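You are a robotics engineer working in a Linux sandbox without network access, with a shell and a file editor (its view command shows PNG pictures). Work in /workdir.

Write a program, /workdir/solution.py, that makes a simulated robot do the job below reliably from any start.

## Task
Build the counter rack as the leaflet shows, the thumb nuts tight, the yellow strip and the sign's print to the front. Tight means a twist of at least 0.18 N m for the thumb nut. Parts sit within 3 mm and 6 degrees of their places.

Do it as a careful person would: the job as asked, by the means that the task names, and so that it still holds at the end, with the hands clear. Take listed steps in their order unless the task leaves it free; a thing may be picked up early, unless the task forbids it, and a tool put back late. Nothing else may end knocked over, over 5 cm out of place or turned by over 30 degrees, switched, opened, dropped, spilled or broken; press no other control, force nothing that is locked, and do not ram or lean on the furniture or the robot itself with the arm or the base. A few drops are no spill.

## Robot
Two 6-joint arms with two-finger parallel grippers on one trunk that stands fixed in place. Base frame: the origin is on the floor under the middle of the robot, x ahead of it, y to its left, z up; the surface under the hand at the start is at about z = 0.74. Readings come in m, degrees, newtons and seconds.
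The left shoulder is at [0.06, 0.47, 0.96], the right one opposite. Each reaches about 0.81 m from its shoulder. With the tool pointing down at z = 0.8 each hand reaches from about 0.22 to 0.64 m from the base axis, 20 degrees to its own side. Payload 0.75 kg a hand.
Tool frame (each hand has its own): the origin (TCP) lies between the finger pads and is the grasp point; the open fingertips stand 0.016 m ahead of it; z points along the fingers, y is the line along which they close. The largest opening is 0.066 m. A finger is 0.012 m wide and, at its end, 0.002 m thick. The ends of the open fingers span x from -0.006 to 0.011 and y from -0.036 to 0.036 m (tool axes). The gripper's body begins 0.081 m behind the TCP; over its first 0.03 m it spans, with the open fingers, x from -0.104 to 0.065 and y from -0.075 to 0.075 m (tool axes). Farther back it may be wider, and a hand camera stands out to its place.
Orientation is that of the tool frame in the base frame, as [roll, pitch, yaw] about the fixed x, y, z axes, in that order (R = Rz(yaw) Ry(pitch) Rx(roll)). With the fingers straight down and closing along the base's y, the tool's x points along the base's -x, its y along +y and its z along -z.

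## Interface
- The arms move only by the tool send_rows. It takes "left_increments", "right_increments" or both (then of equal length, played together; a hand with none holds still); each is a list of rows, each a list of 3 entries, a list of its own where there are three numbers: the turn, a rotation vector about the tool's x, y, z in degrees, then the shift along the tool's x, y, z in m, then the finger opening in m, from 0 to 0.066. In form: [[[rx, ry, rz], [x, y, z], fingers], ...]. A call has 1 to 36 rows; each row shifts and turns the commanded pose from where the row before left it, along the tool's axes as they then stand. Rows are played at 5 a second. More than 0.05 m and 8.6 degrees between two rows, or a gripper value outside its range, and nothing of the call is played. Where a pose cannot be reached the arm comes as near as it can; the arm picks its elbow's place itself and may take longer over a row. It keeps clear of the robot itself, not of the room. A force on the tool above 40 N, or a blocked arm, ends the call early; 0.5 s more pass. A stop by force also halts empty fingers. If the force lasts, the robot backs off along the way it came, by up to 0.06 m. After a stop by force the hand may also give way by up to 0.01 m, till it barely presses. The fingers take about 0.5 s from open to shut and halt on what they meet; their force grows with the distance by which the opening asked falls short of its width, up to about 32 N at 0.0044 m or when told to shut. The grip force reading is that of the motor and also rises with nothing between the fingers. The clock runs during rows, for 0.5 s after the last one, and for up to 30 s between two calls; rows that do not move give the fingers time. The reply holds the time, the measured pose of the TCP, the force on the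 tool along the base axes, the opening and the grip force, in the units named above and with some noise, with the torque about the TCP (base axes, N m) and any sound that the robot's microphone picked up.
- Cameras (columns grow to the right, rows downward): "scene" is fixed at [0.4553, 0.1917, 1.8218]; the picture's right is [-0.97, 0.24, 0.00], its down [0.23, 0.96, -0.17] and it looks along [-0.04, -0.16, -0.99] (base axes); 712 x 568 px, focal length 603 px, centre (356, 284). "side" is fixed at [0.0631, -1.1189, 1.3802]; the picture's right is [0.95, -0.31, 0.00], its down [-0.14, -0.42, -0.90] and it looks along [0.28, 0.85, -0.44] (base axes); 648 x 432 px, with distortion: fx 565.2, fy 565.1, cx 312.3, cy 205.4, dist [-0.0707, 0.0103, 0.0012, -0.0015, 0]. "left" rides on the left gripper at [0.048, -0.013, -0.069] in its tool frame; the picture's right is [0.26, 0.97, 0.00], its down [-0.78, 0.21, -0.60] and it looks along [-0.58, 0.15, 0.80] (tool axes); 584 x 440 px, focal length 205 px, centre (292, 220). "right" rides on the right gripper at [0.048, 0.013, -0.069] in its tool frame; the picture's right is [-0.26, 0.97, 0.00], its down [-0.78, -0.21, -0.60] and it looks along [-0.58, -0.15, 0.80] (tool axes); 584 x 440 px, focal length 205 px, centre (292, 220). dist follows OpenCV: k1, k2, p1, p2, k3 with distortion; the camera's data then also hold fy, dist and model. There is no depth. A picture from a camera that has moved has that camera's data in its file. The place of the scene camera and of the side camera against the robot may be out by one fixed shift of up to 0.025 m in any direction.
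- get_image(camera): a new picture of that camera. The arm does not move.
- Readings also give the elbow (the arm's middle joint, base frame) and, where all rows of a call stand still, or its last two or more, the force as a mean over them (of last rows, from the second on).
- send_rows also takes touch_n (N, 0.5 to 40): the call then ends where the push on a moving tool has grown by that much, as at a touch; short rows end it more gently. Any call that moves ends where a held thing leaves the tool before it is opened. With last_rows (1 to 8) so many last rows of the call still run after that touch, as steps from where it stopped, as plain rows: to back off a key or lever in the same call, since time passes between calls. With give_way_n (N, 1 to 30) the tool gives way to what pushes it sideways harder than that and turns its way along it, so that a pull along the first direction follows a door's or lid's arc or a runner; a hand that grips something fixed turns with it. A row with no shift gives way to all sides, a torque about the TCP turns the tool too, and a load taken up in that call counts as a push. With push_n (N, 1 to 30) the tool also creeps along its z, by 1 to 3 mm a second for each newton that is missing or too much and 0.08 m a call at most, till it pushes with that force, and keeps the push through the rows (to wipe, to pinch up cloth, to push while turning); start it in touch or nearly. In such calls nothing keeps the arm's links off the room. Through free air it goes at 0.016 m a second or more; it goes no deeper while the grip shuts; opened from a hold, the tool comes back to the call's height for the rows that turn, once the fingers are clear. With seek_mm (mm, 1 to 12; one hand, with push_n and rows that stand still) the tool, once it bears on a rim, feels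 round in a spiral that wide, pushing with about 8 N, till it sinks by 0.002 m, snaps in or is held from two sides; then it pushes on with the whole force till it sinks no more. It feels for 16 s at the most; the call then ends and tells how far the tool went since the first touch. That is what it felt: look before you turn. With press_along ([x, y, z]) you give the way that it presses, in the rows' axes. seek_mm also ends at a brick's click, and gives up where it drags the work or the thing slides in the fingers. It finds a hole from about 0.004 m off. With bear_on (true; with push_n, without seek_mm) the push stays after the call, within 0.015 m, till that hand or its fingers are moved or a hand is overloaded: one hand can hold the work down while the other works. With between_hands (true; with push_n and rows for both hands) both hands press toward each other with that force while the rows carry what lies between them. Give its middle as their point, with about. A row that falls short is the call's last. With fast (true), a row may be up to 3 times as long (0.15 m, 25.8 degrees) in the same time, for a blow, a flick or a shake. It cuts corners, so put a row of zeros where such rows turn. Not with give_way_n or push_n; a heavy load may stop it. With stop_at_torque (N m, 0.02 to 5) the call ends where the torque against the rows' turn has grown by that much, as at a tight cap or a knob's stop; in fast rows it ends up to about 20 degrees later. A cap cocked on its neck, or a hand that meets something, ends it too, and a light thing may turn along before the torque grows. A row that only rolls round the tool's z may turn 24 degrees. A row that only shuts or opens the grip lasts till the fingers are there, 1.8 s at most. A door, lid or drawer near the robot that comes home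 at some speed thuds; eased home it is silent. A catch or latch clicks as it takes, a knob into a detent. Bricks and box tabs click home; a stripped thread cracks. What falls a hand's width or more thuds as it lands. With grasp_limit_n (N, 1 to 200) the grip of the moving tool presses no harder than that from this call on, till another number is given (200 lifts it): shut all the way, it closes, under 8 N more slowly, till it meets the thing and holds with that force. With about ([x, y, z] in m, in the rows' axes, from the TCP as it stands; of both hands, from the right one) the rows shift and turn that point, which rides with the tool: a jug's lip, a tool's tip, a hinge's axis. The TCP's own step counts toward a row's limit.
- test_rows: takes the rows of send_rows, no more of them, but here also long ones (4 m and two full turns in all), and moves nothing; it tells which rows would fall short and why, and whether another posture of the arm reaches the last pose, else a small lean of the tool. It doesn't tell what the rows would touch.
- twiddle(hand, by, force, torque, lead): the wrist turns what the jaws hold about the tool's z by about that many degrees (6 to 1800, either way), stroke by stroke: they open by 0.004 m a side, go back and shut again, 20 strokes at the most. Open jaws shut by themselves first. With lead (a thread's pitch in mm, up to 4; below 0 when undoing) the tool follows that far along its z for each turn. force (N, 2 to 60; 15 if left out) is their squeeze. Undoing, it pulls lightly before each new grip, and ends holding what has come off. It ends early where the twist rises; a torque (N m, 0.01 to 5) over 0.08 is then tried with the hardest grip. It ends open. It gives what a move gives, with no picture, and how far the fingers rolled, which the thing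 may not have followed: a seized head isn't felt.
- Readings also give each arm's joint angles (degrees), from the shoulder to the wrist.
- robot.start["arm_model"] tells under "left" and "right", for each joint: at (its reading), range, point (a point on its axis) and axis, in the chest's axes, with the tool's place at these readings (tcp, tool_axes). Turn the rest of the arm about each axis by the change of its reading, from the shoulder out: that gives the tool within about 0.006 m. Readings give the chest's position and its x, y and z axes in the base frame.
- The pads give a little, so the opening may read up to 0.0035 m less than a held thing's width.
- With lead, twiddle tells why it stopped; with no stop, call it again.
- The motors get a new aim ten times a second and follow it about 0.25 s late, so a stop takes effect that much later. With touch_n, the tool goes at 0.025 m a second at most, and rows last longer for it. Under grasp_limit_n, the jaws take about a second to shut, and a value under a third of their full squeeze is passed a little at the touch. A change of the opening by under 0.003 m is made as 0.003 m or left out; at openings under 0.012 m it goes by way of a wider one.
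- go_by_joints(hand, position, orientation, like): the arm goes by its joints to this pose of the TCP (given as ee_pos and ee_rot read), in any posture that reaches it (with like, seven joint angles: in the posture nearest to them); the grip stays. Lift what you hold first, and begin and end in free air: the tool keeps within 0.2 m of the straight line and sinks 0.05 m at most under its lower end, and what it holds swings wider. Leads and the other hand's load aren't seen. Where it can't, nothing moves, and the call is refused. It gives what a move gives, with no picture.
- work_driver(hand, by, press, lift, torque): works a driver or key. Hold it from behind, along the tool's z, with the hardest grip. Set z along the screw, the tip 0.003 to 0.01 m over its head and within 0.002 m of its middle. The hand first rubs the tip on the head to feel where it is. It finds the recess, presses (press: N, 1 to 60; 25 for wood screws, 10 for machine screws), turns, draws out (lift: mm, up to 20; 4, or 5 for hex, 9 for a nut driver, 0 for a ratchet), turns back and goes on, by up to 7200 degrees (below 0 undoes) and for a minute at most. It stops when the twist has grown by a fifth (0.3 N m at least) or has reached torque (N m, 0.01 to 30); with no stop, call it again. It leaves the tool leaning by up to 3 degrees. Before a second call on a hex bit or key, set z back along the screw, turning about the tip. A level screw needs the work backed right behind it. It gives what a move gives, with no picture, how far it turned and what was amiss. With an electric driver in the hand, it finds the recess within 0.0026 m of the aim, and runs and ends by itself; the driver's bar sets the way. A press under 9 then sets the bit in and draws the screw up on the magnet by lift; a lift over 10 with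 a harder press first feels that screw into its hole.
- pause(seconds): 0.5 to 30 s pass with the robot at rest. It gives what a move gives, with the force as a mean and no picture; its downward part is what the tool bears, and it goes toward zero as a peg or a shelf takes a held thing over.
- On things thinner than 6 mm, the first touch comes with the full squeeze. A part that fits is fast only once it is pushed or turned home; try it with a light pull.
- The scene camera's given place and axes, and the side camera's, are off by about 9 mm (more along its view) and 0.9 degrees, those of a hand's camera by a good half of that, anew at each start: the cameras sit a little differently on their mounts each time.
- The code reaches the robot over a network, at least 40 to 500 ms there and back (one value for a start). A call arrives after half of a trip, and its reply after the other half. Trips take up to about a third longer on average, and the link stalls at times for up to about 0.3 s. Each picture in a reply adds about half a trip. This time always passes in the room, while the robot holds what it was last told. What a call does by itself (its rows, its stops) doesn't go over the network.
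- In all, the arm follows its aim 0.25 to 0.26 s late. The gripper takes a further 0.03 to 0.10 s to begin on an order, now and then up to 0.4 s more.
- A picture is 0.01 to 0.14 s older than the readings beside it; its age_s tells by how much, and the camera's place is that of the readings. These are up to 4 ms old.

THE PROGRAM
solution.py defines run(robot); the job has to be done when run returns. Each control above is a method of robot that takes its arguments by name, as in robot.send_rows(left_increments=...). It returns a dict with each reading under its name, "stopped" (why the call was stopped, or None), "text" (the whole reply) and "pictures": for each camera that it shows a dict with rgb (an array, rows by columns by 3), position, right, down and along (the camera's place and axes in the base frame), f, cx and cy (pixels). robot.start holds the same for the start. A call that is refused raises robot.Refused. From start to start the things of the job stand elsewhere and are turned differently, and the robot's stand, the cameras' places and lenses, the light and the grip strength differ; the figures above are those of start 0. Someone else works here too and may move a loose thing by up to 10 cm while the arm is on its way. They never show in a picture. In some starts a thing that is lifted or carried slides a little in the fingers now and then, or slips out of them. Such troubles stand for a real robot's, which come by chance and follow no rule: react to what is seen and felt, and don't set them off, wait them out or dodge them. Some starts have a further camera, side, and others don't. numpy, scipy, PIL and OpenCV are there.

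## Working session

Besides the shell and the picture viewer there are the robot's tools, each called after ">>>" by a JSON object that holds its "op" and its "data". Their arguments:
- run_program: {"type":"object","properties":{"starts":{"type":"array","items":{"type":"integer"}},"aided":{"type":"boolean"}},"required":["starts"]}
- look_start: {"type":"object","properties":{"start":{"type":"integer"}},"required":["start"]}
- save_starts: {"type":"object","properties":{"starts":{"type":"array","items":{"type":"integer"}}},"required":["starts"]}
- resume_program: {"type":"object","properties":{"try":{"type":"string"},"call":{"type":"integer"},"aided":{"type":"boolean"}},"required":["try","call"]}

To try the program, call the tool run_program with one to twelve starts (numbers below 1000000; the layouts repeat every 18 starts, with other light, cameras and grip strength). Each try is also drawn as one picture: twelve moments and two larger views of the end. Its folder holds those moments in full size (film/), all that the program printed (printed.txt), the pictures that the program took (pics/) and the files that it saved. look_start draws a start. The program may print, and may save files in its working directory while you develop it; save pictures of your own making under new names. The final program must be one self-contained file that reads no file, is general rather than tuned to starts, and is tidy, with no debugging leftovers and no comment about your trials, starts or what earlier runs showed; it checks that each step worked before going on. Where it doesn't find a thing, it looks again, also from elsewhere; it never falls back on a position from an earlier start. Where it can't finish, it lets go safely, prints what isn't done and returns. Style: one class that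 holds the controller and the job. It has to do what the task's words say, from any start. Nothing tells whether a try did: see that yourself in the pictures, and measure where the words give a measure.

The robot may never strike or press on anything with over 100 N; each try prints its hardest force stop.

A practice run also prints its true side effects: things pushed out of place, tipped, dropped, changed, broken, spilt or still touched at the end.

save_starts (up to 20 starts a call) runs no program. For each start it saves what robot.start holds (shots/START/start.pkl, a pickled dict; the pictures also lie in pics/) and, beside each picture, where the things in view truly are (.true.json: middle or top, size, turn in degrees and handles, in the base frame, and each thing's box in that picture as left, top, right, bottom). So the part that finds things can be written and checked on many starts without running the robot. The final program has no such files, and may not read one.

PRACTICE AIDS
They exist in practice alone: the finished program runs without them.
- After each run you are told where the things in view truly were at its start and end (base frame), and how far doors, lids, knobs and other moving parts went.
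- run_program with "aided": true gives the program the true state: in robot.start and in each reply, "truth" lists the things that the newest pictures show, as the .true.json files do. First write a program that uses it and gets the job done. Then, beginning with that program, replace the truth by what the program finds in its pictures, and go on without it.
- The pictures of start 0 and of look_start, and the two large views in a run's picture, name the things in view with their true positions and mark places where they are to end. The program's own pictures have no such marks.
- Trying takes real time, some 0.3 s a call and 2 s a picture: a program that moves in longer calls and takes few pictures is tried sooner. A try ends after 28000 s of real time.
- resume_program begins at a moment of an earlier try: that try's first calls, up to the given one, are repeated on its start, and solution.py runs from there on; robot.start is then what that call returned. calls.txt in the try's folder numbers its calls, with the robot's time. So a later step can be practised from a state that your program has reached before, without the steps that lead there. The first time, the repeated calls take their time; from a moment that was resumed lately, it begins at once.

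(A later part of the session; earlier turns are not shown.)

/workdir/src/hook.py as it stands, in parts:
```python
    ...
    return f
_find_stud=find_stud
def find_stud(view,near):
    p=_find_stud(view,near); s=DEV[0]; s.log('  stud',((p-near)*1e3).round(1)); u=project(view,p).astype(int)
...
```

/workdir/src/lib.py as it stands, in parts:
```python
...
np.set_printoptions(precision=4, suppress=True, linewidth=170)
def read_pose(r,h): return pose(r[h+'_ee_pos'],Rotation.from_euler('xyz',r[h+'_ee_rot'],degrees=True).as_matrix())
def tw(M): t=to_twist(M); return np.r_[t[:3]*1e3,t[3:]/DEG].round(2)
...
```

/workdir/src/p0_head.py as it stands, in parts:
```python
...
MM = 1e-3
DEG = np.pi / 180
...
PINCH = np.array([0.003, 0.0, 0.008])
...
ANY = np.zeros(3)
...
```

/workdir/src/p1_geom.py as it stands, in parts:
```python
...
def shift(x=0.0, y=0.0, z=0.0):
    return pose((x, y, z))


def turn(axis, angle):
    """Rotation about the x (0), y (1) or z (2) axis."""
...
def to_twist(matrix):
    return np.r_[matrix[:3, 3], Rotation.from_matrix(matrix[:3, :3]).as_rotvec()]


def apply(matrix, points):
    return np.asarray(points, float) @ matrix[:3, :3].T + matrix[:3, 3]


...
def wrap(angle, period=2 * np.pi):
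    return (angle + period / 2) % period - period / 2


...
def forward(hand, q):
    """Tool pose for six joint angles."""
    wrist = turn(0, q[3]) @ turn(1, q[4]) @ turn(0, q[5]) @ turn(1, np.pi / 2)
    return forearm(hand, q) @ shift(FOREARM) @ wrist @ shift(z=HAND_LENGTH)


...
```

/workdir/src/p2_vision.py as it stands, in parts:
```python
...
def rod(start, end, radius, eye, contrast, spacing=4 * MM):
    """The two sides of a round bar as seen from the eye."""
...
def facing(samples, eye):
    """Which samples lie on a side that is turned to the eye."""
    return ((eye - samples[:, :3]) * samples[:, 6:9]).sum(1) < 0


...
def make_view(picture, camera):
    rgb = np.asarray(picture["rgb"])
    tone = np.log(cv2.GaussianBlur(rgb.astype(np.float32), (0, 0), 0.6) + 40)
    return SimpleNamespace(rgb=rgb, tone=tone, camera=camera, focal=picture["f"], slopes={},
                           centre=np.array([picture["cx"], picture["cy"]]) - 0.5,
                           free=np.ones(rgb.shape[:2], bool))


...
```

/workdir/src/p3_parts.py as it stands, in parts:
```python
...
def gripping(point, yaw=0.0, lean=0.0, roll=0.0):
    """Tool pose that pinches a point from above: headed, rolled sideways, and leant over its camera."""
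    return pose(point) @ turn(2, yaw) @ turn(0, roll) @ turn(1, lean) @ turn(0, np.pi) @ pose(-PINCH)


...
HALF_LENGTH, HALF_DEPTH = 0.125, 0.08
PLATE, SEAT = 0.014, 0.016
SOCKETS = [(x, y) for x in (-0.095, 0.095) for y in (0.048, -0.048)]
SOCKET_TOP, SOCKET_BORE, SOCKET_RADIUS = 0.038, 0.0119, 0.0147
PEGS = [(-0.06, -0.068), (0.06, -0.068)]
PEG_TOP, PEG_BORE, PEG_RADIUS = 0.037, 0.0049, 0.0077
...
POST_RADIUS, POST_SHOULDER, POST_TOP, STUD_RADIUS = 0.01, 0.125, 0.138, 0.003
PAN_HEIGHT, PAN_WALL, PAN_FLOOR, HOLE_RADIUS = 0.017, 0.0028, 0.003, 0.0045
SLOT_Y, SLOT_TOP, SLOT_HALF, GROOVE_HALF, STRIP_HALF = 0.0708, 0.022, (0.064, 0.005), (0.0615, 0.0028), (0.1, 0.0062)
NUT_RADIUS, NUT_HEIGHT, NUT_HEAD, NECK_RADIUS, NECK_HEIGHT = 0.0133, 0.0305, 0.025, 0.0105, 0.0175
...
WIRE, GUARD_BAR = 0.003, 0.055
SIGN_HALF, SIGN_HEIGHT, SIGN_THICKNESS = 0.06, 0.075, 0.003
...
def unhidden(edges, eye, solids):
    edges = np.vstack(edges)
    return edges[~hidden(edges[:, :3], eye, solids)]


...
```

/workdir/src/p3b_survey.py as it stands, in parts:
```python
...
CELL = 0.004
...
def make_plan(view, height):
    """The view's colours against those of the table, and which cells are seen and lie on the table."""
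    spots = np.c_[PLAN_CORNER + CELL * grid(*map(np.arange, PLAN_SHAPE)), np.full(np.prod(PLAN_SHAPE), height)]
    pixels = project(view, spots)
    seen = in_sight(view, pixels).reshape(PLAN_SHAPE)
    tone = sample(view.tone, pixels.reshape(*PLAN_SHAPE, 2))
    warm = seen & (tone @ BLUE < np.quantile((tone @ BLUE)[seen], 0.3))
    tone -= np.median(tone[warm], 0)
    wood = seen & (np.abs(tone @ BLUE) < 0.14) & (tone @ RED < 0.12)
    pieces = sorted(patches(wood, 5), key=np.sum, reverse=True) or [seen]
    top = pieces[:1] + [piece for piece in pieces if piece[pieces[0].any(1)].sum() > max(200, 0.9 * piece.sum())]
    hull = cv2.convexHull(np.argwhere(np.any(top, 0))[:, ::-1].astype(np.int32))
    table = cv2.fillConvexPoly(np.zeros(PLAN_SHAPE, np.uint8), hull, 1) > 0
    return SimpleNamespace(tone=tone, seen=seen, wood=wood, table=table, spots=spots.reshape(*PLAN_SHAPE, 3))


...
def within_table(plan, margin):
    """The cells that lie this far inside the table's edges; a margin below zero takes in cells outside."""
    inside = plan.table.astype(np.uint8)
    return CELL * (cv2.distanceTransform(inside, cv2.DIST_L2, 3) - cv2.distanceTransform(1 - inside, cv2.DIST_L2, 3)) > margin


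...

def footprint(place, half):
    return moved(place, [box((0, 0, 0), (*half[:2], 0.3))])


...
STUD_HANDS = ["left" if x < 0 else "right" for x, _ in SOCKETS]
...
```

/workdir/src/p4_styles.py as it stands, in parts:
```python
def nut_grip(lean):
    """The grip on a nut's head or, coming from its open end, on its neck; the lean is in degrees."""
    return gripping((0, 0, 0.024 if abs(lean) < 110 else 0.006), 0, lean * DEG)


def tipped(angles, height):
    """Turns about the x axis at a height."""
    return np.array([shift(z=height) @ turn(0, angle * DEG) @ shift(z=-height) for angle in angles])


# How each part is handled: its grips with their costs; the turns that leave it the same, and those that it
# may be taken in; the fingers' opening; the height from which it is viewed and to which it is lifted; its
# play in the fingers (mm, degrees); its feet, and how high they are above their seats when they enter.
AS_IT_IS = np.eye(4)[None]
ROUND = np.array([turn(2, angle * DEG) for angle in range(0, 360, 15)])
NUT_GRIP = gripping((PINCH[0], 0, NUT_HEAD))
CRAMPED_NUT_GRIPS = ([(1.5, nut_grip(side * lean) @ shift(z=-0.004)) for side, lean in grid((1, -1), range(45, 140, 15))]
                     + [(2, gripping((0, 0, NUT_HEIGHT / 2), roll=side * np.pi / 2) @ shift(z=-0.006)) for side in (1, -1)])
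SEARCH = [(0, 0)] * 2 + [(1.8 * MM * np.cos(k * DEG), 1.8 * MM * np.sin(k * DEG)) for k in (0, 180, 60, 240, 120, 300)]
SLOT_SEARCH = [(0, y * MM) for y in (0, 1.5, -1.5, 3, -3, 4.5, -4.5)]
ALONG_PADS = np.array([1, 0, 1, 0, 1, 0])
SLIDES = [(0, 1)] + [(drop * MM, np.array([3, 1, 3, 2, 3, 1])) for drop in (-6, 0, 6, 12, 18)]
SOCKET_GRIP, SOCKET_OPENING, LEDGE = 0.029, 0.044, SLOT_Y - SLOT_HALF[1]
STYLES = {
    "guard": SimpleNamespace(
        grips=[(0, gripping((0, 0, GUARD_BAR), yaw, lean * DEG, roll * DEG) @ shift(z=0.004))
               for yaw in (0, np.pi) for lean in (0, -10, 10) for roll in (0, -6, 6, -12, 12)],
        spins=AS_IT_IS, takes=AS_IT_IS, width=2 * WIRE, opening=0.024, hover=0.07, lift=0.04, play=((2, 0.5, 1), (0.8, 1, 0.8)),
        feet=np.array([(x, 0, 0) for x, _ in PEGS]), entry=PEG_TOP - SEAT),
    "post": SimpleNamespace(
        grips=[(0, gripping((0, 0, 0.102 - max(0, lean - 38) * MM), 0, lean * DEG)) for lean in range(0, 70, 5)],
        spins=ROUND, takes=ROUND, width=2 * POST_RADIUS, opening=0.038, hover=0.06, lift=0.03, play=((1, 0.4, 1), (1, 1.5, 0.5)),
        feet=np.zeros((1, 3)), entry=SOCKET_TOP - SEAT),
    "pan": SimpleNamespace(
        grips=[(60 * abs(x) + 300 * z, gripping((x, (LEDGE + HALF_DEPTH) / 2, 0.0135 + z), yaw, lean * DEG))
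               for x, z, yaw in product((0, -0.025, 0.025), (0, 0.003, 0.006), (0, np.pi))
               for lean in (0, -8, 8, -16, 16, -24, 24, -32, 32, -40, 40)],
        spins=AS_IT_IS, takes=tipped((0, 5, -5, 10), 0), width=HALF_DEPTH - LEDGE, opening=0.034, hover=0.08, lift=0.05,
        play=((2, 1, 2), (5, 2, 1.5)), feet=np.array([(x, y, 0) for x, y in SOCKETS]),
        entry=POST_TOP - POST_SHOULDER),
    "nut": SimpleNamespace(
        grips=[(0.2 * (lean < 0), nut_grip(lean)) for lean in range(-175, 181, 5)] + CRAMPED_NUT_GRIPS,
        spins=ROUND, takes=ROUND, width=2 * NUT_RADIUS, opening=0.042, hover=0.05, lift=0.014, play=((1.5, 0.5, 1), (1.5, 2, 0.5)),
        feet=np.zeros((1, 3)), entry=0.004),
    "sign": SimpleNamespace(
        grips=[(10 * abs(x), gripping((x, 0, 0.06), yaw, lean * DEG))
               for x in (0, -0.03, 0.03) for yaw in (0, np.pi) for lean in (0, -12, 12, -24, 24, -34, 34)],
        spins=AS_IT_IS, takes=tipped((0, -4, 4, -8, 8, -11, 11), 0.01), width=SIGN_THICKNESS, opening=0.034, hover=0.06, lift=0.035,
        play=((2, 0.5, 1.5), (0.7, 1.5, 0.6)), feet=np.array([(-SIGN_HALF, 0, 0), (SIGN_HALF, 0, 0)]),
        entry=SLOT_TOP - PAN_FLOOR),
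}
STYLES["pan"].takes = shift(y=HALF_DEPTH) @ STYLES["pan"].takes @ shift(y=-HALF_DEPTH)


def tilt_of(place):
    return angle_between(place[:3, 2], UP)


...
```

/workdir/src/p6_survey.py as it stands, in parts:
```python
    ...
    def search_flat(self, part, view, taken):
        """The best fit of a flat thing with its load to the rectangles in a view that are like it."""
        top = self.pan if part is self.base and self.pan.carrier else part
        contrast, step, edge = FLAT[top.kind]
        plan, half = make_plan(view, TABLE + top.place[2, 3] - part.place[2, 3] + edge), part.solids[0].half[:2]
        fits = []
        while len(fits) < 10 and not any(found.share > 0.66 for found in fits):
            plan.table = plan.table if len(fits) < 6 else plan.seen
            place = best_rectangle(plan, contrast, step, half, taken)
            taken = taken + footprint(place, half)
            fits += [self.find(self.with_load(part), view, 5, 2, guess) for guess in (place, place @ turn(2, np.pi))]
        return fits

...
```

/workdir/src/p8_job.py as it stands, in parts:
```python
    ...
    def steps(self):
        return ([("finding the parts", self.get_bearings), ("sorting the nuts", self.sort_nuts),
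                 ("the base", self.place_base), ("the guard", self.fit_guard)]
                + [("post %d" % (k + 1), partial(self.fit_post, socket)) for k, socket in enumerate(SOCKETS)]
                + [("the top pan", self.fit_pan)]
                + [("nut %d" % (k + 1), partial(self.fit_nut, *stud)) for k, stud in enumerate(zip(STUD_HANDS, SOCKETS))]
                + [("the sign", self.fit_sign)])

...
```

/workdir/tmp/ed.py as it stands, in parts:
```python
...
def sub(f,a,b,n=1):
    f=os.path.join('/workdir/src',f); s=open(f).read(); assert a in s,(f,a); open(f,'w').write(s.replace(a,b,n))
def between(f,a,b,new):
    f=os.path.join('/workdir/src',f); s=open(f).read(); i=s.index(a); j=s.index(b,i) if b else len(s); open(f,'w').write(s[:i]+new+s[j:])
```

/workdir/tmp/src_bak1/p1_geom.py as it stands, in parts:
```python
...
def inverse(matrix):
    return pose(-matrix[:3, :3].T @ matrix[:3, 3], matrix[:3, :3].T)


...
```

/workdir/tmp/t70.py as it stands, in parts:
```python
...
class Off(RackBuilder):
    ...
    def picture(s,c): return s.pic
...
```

```bash
cd /workdir/src; awk 'length>120{print FILENAME":"FNR": "$0}' p*.py; cat p[0-9]*_*.py > /tmp/all.py; python3 - <<'E'
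import re,ast
s=open('/tmp/all.py').read(); t=ast.parse(s)
names=set()
for n in ast.walk(t):
    if isinstance(n,ast.FunctionDef): names.add(n.name)
for n in t.body:
    if isinstance(n,ast.Assign):
        for x in ast.walk(n.targets[0]):
            if isinstance(x,ast.Name): names.add(x.id)
print([n for n in names if len(re.findall(r'\b'+n+r'\b',s))<2])
attrs={n.attr for n in ast.walk(t) if isinstance(n,ast.Attribute) and isinstance(n.ctx,ast.Load)}
kw={k.arg for n in ast.walk(t) if isinstance(n,ast.Call) and getattr(n.func,'id','')=='SimpleNamespace' for k in n.keywords}|{n.attr for n in ast.walk(t) if isinstance(n,ast.Attribute) and isinstance(n.ctx,ast.Store)}
print(kw-attrs)
E
cat p1_geom.py p9_tail.py; sed -n 136,162p p3_parts.py; sed -n 214,283p p3_parts.py
```

```text
p3_parts.py:211:         edges += [unhidden([rod((x, 0, 0), (x, 0, GUARD_BAR), WIRE, eye, ANY, 3 * MM), foot[facing(foot, eye)]], eye, bar),
p3b_survey.py:33:     return CELL * (cv2.distanceTransform(inside, cv2.DIST_L2, 3) - cv2.distanceTransform(1 - inside, cv2.DIST_L2, 3)) > margin
p4_styles.py:19: CRAMPED_NUT_GRIPS = ([(1.5, nut_grip(side * lean) @ shift(z=-0.004)) for side, lean in grid((1, -1), range(45, 140, 15))]
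p4_styles.py:20:                      + [(2, gripping((0, 0, NUT_HEIGHT / 2), roll=side * np.pi / 2) @ shift(z=-0.006)) for side in (1, -1)])
p4_styles.py:30:         spins=AS_IT_IS, takes=AS_IT_IS, width=2 * WIRE, opening=0.024, hover=0.07, lift=0.04, play=((2, 0.5, 1), (0.8, 1, 0.8)),
p4_styles.py:34:         spins=ROUND, takes=ROUND, width=2 * POST_RADIUS, opening=0.038, hover=0.06, lift=0.03, play=((1, 0.4, 1), (1, 1.5, 0.5)),
p4_styles.py:45:         spins=ROUND, takes=ROUND, width=2 * NUT_RADIUS, opening=0.042, hover=0.05, lift=0.014, play=((1.5, 0.5, 1), (1.5, 2, 0.5)),
p4_styles.py:50:         spins=AS_IT_IS, takes=tipped((0, -4, 4, -8, 8, -11, 11), 0.01), width=SIGN_THICKNESS, opening=0.034, hover=0.06, lift=0.035,
p6_survey.py:72:         for part, options in sorted(zip(parts, fits), key=lambda pair: not any(found.share > 0.66 for found in pair[1])):
p8_job.py:153:         """The pose of a nut that has just slipped onto the stud in a hole, tilted as little as the hand's reach demands."""
p8_job.py:402:                 + [("nut %d" % (k + 1), partial(self.fit_nut, *stud)) for k, stud in enumerate(zip(STUD_HANDS, SOCKETS))]
['__init__']
{'rgb'}

def pose(position=(0, 0, 0), rotation=None):
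    matrix = np.eye(4)
    matrix[:3, 3] = position
    if rotation is not None:
        matrix[:3, :3] = rotation
    return matrix


def shift(x=0.0, y=0.0, z=0.0):
    return pose((x, y, z))


def turn(axis, angle):
    """Rotation about the x (0), y (1) or z (2) axis."""
    matrix = np.eye(4)
    i, j = (axis + 1) % 3, (axis + 2) % 3
    matrix[i, i] = matrix[j, j] = np.cos(angle)
    matrix[j, i], matrix[i, j] = np.sin(angle), -np.sin(angle)
    return matrix


def from_twist(twist):
    return pose(twist[:3], Rotation.from_rotvec(twist[3:]).as_matrix())


def to_twist(matrix):
    return np.r_[matrix[:3, 3], Rotation.from_matrix(matrix[:3, :3]).as_rotvec()]


def apply(matrix, points):
    return np.asarray(points, float) @ matrix[:3, :3].T + matrix[:3, 3]


def norm(vectors):
    return np.linalg.norm(vectors, axis=-1)


def unit(vectors):
    return vectors / (norm(vectors)[..., None] + 1e-12)


def wrap(angle, period=2 * np.pi):
    return (angle + period / 2) % period - period / 2


def heading(vector):
    return np.arctan2(vector[1], vector[0])


def angle_between(a, b):
    return np.arccos(np.clip(unit(a) @ unit(b), -1, 1))


def level(matrix, height=None):
    """The upright pose with the same place and heading."""
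    x, y, z = matrix[:3, 3]
    return shift(x, y, z if height is None else height) @ turn(2, heading(matrix[:3, 0]))


def blend(a, b, share):
    return a @ from_twist(share * to_twist(inverse(a) @ b))


def forearm(hand, q):
    """The frame at the elbow whose x axis runs to the wrist."""
    return pose(SHOULDER[hand]) @ turn(2, q[0]) @ turn(1, q[1]) @ pose(UPPER_ARM) @ turn(1, q[2] - np.pi / 2)


def forward(hand, q):
    """Tool pose for six joint angles."""
    wrist = turn(0, q[3]) @ turn(1, q[4]) @ turn(0, q[5]) @ turn(1, np.pi / 2)
    return forearm(hand, q) @ shift(FOREARM) @ wrist @ shift(z=HAND_LENGTH)


def to_wrist(hand, tool):
    """Vector from the shoulder to the wrist."""
    return tool[:3, 3] - HAND_LENGTH * tool[:3, 2] - SHOULDER[hand]


def backward(hand, tool):
    """Joint angles for a tool pose, with the elbow up and the wrist bent downwards."""
    wrist, upper = to_wrist(hand, tool), norm(UPPER_ARM)
    crank = np.arctan2(UPPER_ARM[0], UPPER_ARM[2])
    bend = np.arccos(np.clip((wrist @ wrist - upper ** 2 - FOREARM ** 2) / (2 * upper * FOREARM), -1, 1))
    waist, elbow = heading(wrist), bend + crank
    shoulder = (np.arctan2(norm(wrist[:2]), wrist[2]) - crank
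                - np.arctan2(FOREARM * np.sin(bend), upper + FOREARM * np.cos(bend)))
    rest = inverse(turn(2, waist) @ turn(1, shoulder + elbow - np.pi / 2)) @ tool @ turn(1, -np.pi / 2)
    return np.array([waist, shoulder, elbow, np.arctan2(rest[1, 0], -rest[2, 0]),
                     np.arccos(np.clip(rest[0, 0], -1, 1)), np.arctan2(rest[0, 1], rest[0, 2])])


def reachable(hand, tool, reach=REACH):
    q = backward(hand, tool)
    return norm(to_wrist(hand, tool)) <= reach and (q > JOINT_LOW).all() and (q < JOINT_HIGH).all()


def stretch(hand, tool):
    """The cost of a pose near the end of the reach, where the joints' friction tells most."""
    return 40 * max(0, norm(to_wrist(hand, tool)) - REACH + 0.025)


def jacobian(hand, q, point):
    """Motion of a point that rides with the tool, and the tool's turning, per joint angle."""
    tool = forward(hand, q)
    columns = []
    for step in np.eye(6) * 1e-6:
        moved = forward(hand, q + step) @ inverse(tool)
        columns.append(np.r_[apply(moved, point) - point, to_twist(moved)[3:]] / 1e-6)
    return np.array(columns).T


def lag(q, way):
    """How far each joint's aim has to lead for the joint to move forwards (1) or backwards (-1)."""
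    lean = q[1] / DEG
    ahead = np.array([0.16, -0.007 * lean, 0.25, 0.22, 0.3, 0.18])
    behind = np.array([-0.19, -1.85 - 0.027 * lean, -0.85, -0.12, -0.38, -0.18])
    return ((ahead + behind) / 2 + way * (ahead - behind) / 2) * DEG


def pointing(hand, position, yaw, tilt=0.0):
    """Tool pose with the fingers down, its x at this heading, then tilted away from the shoulder."""
    outward = heading(np.asarray(position) - SHOULDER[hand])
    lean = turn(2, outward) @ turn(1, -tilt) @ turn(2, -outward)
    return pose(position) @ lean @ turn(2, yaw) @ turn(0, np.pi)



def run(robot):
    RackBuilder(robot).build()

def drum_outline(low, high, radius, eye, contrast, count=24):
    ends = [ring((0, 0, z), radius, contrast, count) for z in (low, high)]
    edges = [silhouette(*ends, eye, (low, high))]
    if norm(eye[:2]) > 1.5 * radius:
        edges.append(rod((0, 0, low), (0, 0, high), radius, eye, contrast, 3 * MM))
    return np.vstack(edges)


def block_outline(centre, half_x, half_y, low, high, eye, backdrop, flank, foot):
    """A block's edges, with the contrasts of its top against the backdrop and its sides, and of its foot."""
    top, bottom = (rectangle((*centre, z), half_x, half_y, contrast) for z, contrast in ((high, flank), (low, foot)))
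    near = facing(top, eye)
    top[~near, 9:] = backdrop
    return np.vstack([top, bottom[near]])


def base_outline(eye):
    edges = [block_outline((0, 0), HALF_LENGTH, HALF_DEPTH, 0.003, PLATE, eye, BLUE, BLUE + BRIGHT / 2, ANY)]
    for x, y, top, bore, radius in TUBES:
        count = int(2000 * radius)
        rim = ring((x, y, top), radius, BRIGHT, count)
        edges += [ring((x, y, top), bore, -BRIGHT, count), rim[facing(rim, eye)]]
    return unhidden(edges, eye, BASE_SOLIDS)


def pan_outline(eye):


def sign_outline(eye):
    upright = shift(z=SIGN_HEIGHT / 2) @ turn(0, np.pi / 2)
    local, half = apply(inverse(upright), eye), SIGN_THICKNESS / 2
    faces = [rectangle((0, 0, z), SIGN_HALF, SIGN_HEIGHT / 2, YELLOW, 3 * MM) for z in (-half, half)]
    edges = [silhouette(*faces, local, (-half, half))]
    if local[2] < -half:
        faces[0][:, 9:] = np.where(facing(faces[0], local)[:, None], -YELLOW, ANY)
        edges = [faces[0], faces[1][facing(faces[1], local)]]
    if local[2] > 0.25 * norm(local):
        edges.append(rectangle((0, -0.0045, half), 0.036, 0.0115, RED, 3 * MM))
    return placed(upright, np.vstack(edges))


def board_outline(half_x, half_y, eye):
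    return silhouette(*(rectangle((0, 0, z), half_x, half_y, -BRIGHT) for z in (0, BOARD)), eye, (0, BOARD))


def post_board_outline(eye):
    return board_outline(*POST_BOARD_HALF, eye)


def sign_board_outline(eye):
    bores = [ring((x, STAND_Y, STAND_TOP), PEG_BORE, -BRIGHT, 16) for x, _ in PEGS if norm(eye) < 0.4]
    return np.vstack([board_outline(*SIGN_BOARD_HALF, eye), *bores])


KINDS = {
    "base": (base_outline, BASE_SOLIDS),
    "pan": (pan_outline, PAN_SOLIDS),
    "post": (post_outline, POST_SOLIDS),
    "nut": (nut_outline, NUT_SOLIDS),
    "guard": (guard_outline, GUARD_SOLIDS),
    "sign": (sign_outline, SIGN_SOLIDS),
    "post board": (post_board_outline, [box((0, 0, BOARD / 2), (*POST_BOARD_HALF, BOARD / 2))]
                   + [drum(x, y, BOARD, 0.024, 0.0135) for x, y in CUPS]),
    "sign board": (sign_board_outline, [box((0, 0, BOARD / 2), (*SIGN_BOARD_HALF, BOARD / 2)),
                                        box((0, HOLDER_Y, 0.02), (0.04, 0.006, 0.01))]
                   + [drum(x, STAND_Y, BOARD, STAND_TOP, PEG_RADIUS) for x, _ in PEGS]),
    "leaflet": (None, moved(turn(0, -20 * DEG), [box((0, 0.05, 0.15), (0.22, 0.05, 0.15))])),
}
# The flat things: the contrast against the table and its size, and the height of the edge that shows it.
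FLAT = {"base": (BLUE, 0.5, PLATE), "pan": (BLUE, 0.5, PAN_HEIGHT),
        "post board": (-BRIGHT, 0.25, BOARD), "sign board": (-BRIGHT, 0.25, BOARD)}


def make_part(kind, place, carrier=None):
    outline, solids = KINDS[kind]
    return SimpleNamespace(kind=kind, place=place, carrier=carrier, outline=outline, solids=solids,
                           points=surface_points(solids), fitted=False, examined=False, home=None)


def solids_of(parts):
    return [solid for part in parts for solid in moved(part.place, part.solids)]


def without(parts, others):
    return [part for part in parts if not any(part is other for other in others)]


def joined(parts):
    """The outline of several parts together, in the frame of the first."""
    members = [(inverse(parts[0].place) @ part.place, part) for part in parts]

    def outline(eye):
        edges = [placed(local, part.outline(apply(inverse(local), eye))) for local, part in members]
        return unhidden(edges, eye, [solid for local, part in members for solid in moved(local, part.solids)])

    return outline if len(parts) > 1 else parts[0].outline
```

```bash
cd /workdir/tmp; python3 - <<'E'
exec(open('ed.py').read())
sub('p3_parts.py','''        edges += [unhidden([rod((x, 0, 0), (x, 0, GUARD_BAR), WIRE, eye, ANY, 3 * MM), foot[facing(foot, eye)]], eye, bar),
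''','''        leg = rod((x, 0, 0), (x, 0, GUARD_BAR), WIRE, eye, ANY, 3 * MM)
        edges += [unhidden([leg, foot[facing(foot, eye)]], eye, bar),
''')
sub('p3b_survey.py','''    inside = plan.table.astype(np.uint8)
    return CELL * (cv2.distanceTransform(inside, cv2.DIST_L2, 3) - cv2.distanceTransform(1 - inside, cv2.DIST_L2, 3)) > margin
''','''    inside, outside = (cv2.distanceTransform(mask.astype(np.uint8), cv2.DIST_L2, 3)
                       for mask in (plan.table, ~plan.table))
    return CELL * (inside - outside) > margin
''')
between('p4_styles.py','# How each part is handled','def tilt_of','''AS_IT_IS = np.eye(4)[None]
ROUND = np.array([turn(2, angle * DEG) for angle in range(0, 360, 15)])
SOCKET_GRIP, SOCKET_OPENING, LEDGE = 0.029, 0.044, SLOT_Y - SLOT_HALF[1]
NUT_GRIP = gripping((PINCH[0], 0, NUT_HEAD))
# Shallow grips, across it or from end to end, for a nut that lies close to something.
CRAMPED_NUT_GRIPS = (
    [(1.5, nut_grip(side * lean) @ shift(z=-0.004)) for side in (1, -1) for lean in range(45, 140, 15)]
    + [(2, gripping((0, 0, NUT_HEIGHT / 2), roll=side * np.pi / 2) @ shift(z=-0.006)) for side in (1, -1)])
# Where a part is tried, one spot after another, if it doesn't go into its seat.
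SEARCH = [(0, 0)] * 2 + [(1.8 * MM * np.cos(k * DEG), 1.8 * MM * np.sin(k * DEG)) for k in (0, 180, 60, 240, 120, 300)]
SLOT_SEARCH = [(0, y * MM) for y in (0, 1.5, -1.5, 3, -3, 4.5, -4.5)]
# The ways in which a held part can slide, and the slides that are looked for, with their share of doubt.
ALONG_PADS = np.array([1, 0, 1, 0, 1, 0])
SLIDES = [(0, 1)] + [(drop * MM, np.array([3, 1, 3, 2, 3, 1])) for drop in (-6, 0, 6, 12, 18)]

# How each part is handled: its grips with their costs; the turns that leave it the same, and those that it
# may be taken in; the fingers' opening; the height from which it is viewed and to which it is lifted; its
# play in the fingers (mm, degrees); its feet, and how high they are above their seats when they enter.
STYLES = {
    "guard": SimpleNamespace(
        grips=[(0, gripping((0, 0, GUARD_BAR), yaw, lean * DEG, roll * DEG) @ shift(z=0.004))
               for yaw in (0, np.pi) for lean in (0, -10, 10) for roll in (0, -6, 6, -12, 12)],
        spins=AS_IT_IS, takes=AS_IT_IS,
        width=2 * WIRE, opening=0.024, hover=0.07, lift=0.04, play=((2, 0.5, 1), (0.8, 1, 0.8)),
        feet=np.array([(x, 0, 0) for x, _ in PEGS]), entry=PEG_TOP - SEAT),
    "post": SimpleNamespace(
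        grips=[(0, gripping((0, 0, 0.102 - max(0, lean - 38) * MM), 0, lean * DEG)) for lean in range(0, 70, 5)],
        spins=ROUND, takes=ROUND,
        width=2 * POST_RADIUS, opening=0.038, hover=0.06, lift=0.03, play=((1, 0.4, 1), (1, 1.5, 0.5)),
        feet=np.zeros((1, 3)), entry=SOCKET_TOP - SEAT),
    "pan": SimpleNamespace(
        grips=[(60 * abs(x) + 300 * z, gripping((x, (LEDGE + HALF_DEPTH) / 2, 0.0135 + z), yaw, lean * DEG))
               for x, z, yaw in product((0, -0.025, 0.025), (0, 0.003, 0.006), (0, np.pi))
               for lean in (0, -8, 8, -16, 16, -24, 24, -32, 32, -40, 40)],
        spins=AS_IT_IS, takes=shift(y=HALF_DEPTH) @ tipped((0, 5, -5, 10), 0) @ shift(y=-HALF_DEPTH),
        width=HALF_DEPTH - LEDGE, opening=0.034, hover=0.08, lift=0.05, play=((2, 1, 2), (5, 2, 1.5)),
        feet=np.array([(x, y, 0) for x, y in SOCKETS]), entry=POST_TOP - POST_SHOULDER),
    "nut": SimpleNamespace(
        grips=[(0.2 * (lean < 0), nut_grip(lean)) for lean in range(-175, 181, 5)] + CRAMPED_NUT_GRIPS,
        spins=ROUND, takes=ROUND,
        width=2 * NUT_RADIUS, opening=0.042, hover=0.05, lift=0.014, play=((1.5, 0.5, 1), (1.5, 2, 0.5)),
        feet=np.zeros((1, 3)), entry=0.004),
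    "sign": SimpleNamespace(
        grips=[(10 * abs(x), gripping((x, 0, 0.06), yaw, lean * DEG))
               for x in (0, -0.03, 0.03) for yaw in (0, np.pi) for lean in (0, -12, 12, -24, 24, -34, 34)],
        spins=AS_IT_IS, takes=tipped((0, -4, 4, -8, 8, -11, 11), 0.01),
        width=SIGN_THICKNESS, opening=0.034, hover=0.06, lift=0.035, play=((2, 0.5, 1.5), (0.7, 1.5, 0.6)),
        feet=np.array([(-SIGN_HALF, 0, 0), (SIGN_HALF, 0, 0)]), entry=SLOT_TOP - PAN_FLOOR),
}


''')
sub('p6_survey.py','key=lambda pair: not any(found.share > 0.66 for found in pair[1])):\n            if not any(found.share > 0.66 for found in options):','key=lambda pair: not any_sure(pair[1])):\n            if not any_sure(options):')
sub('p6_survey.py','not any(found.share > 0.66 for found in fits)','not any_sure(fits)')
sub('p3b_survey.py','def footprint(','''def any_sure(fits):
    return any(found.share > 0.66 for found in fits)


def footprint(''')
sub('p8_job.py','''"""The pose of a nut that has just slipped onto the stud in a hole, tilted as little as the hand's reach demands."""''','''"""The pose of a nut that has just slipped onto the stud in a hole, tilted as far as the reach demands."""''')
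sub('p8_job.py','''[("nut %d" % (k + 1), partial(self.fit_nut, *stud)) for k, stud in enumerate(zip(STUD_HANDS, SOCKETS))]''','''[("nut %d" % (k + 1), partial(self.fit_nut, STUD_HANDS[k], at)) for k, at in enumerate(SOCKETS)]''')
sub('p8_job.py','''[("post %d" % (k + 1), partial(self.fit_post, socket)) for k, socket in enumerate(SOCKETS)]''','''[("post %d" % (k + 1), partial(self.fit_post, at)) for k, at in enumerate(SOCKETS)]''')
sub('p2_vision.py','SimpleNamespace(rgb=rgb, tone=tone,','SimpleNamespace(tone=tone,')
patch='''_make_view=make_view
def make_view(picture,camera):
    v=_make_view(picture,camera); v.rgb=np.asarray(picture['rgb']); return v
'''
sub('hook.py','_find_stud=find_stud\n',patch+'_find_stud=find_stud\n')
sub('lib.py','def read_pose',patch+'def read_pose')
sub('p1_geom.py','''        moved = forward(hand, q + step) @ inverse(tool)
        columns.append(np.r_[apply(moved, point) - point, to_twist(moved)[3:]] / 1e-6)''','''        change = forward(hand, q + step) @ inverse(tool)
        columns.append(np.r_[apply(change, point) - point, to_twist(change)[3:]] / 1e-6)''')
sub('p1_geom.py','''def wrap(angle, period=2 * np.pi):
    return (angle + period / 2) % period - period / 2''','''def wrap(angle):
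    return (angle + np.pi) % (2 * np.pi) - np.pi''')
E
cd ../src; grep -n "wrap(" p*.py hook.py lib.py | grep -v "def wrap" | cut -c1-160; awk 'length>120{print FILENAME":"FNR": "$0}' p*.py; ./mk.sh xa.py; time bash /workdir/tmp/fk/all.sh
```

```text
p3b_survey.py:177:    start = np.array([*place[:2, 3], FACING + wrap(heading(place[:3, 0]) - FACING)])
p8_job.py:79:        if abs(wrap(heading(self.base.place[:3, 0]) - FACING)) > 20 * DEG:
hook.py:69:        return ((c-T[0][0])*1e3).round().astype(int).tolist()+([round(wrap(heading(p.place[:3,0])-T[0][1]*DEG)/DEG)] if p.kind not in('nut','post') e
hook.py:86:        return (apply(inverse(M),T[0][0])*1e3).round(1),'tilt',T[0][2],'yaw',round(wrap((T[0][1]-B[0][1])*DEG)/DEG),T[0][3]
built

 layout 0	The rack is built.	calls 591 t 1320 cpu 38	
 layout 1	The rack is built.	calls 536 t 1192 cpu 24	
 layout 2	The rack is built.	calls 557 t 1247 cpu 31	
 layout 3	The rack is built.	calls 535 t 1189 cpu 23	
 layout 4	The rack is built.	calls 538 t 1215 cpu 33	
 layout 5	The rack is built.	calls 535 t 1185 cpu 23	
 layout 6	The rack is built.	calls 535 t 1194 cpu 30	
 layout 7	The rack is built.	calls 536 t 1199 cpu 21	
 layout 8	The rack is built.	calls 559 t 1257 cpu 33	
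 layout 9	The rack is built.	calls 538 t 1205 cpu 25	
 layout 10	The rack is built.	calls 535 t 1194 cpu 22	
 layout 11	The rack is built.	calls 554 t 1233 cpu 39	
 layout 12	The rack is built.	calls 536 t 1193 cpu 24	
 layout 13	The rack is built.	calls 553 t 1223 cpu 24	
 layout 14	The rack is built.	calls 560 t 1250 cpu 28	
 layout 15	The rack is built.	calls 535 t 1186 cpu 23	
 layout 16	The rack is built.	calls 535 t 1189 cpu 22	
 layout 17	The rack is built.	calls 535 t 1187 cpu 27
real	4m21.612s
user	8m11.842s
sys	0m1.499s
```

```bash
cd /workdir; ls src; wc -l src/p*.py solution.py; cat src/xa.py; ls runs | tail -3
```

```text
an1.py
f1.py
fake.py
hook.py
lib.py
mk.sh
p0_head.py
p1_geom.py
p2_vision.py
p3_parts.py
p3b_survey.py
p4_styles.py
p5_control.py
p6_survey.py
p7_hands.py
p8_job.py
p9_tail.py
x1.py
x2.py
x3.py
x4.py
x5.py
x6.py
x7.py
x8.py
x9.py
xa.py
xb.py
xc.py
    47 src/p0_head.py
   127 src/p1_geom.py
   263 src/p2_vision.py
   284 src/p3_parts.py
   197 src/p3b_survey.py
    77 src/p4_styles.py
   397 src/p5_control.py
   182 src/p6_survey.py
   286 src/p7_hands.py
   414 src/p8_job.py
     4 src/p9_tail.py
  2417 solution.py
  4695 total
def experiment(s): s.build()
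036_start66
036_start71
036_start72
```

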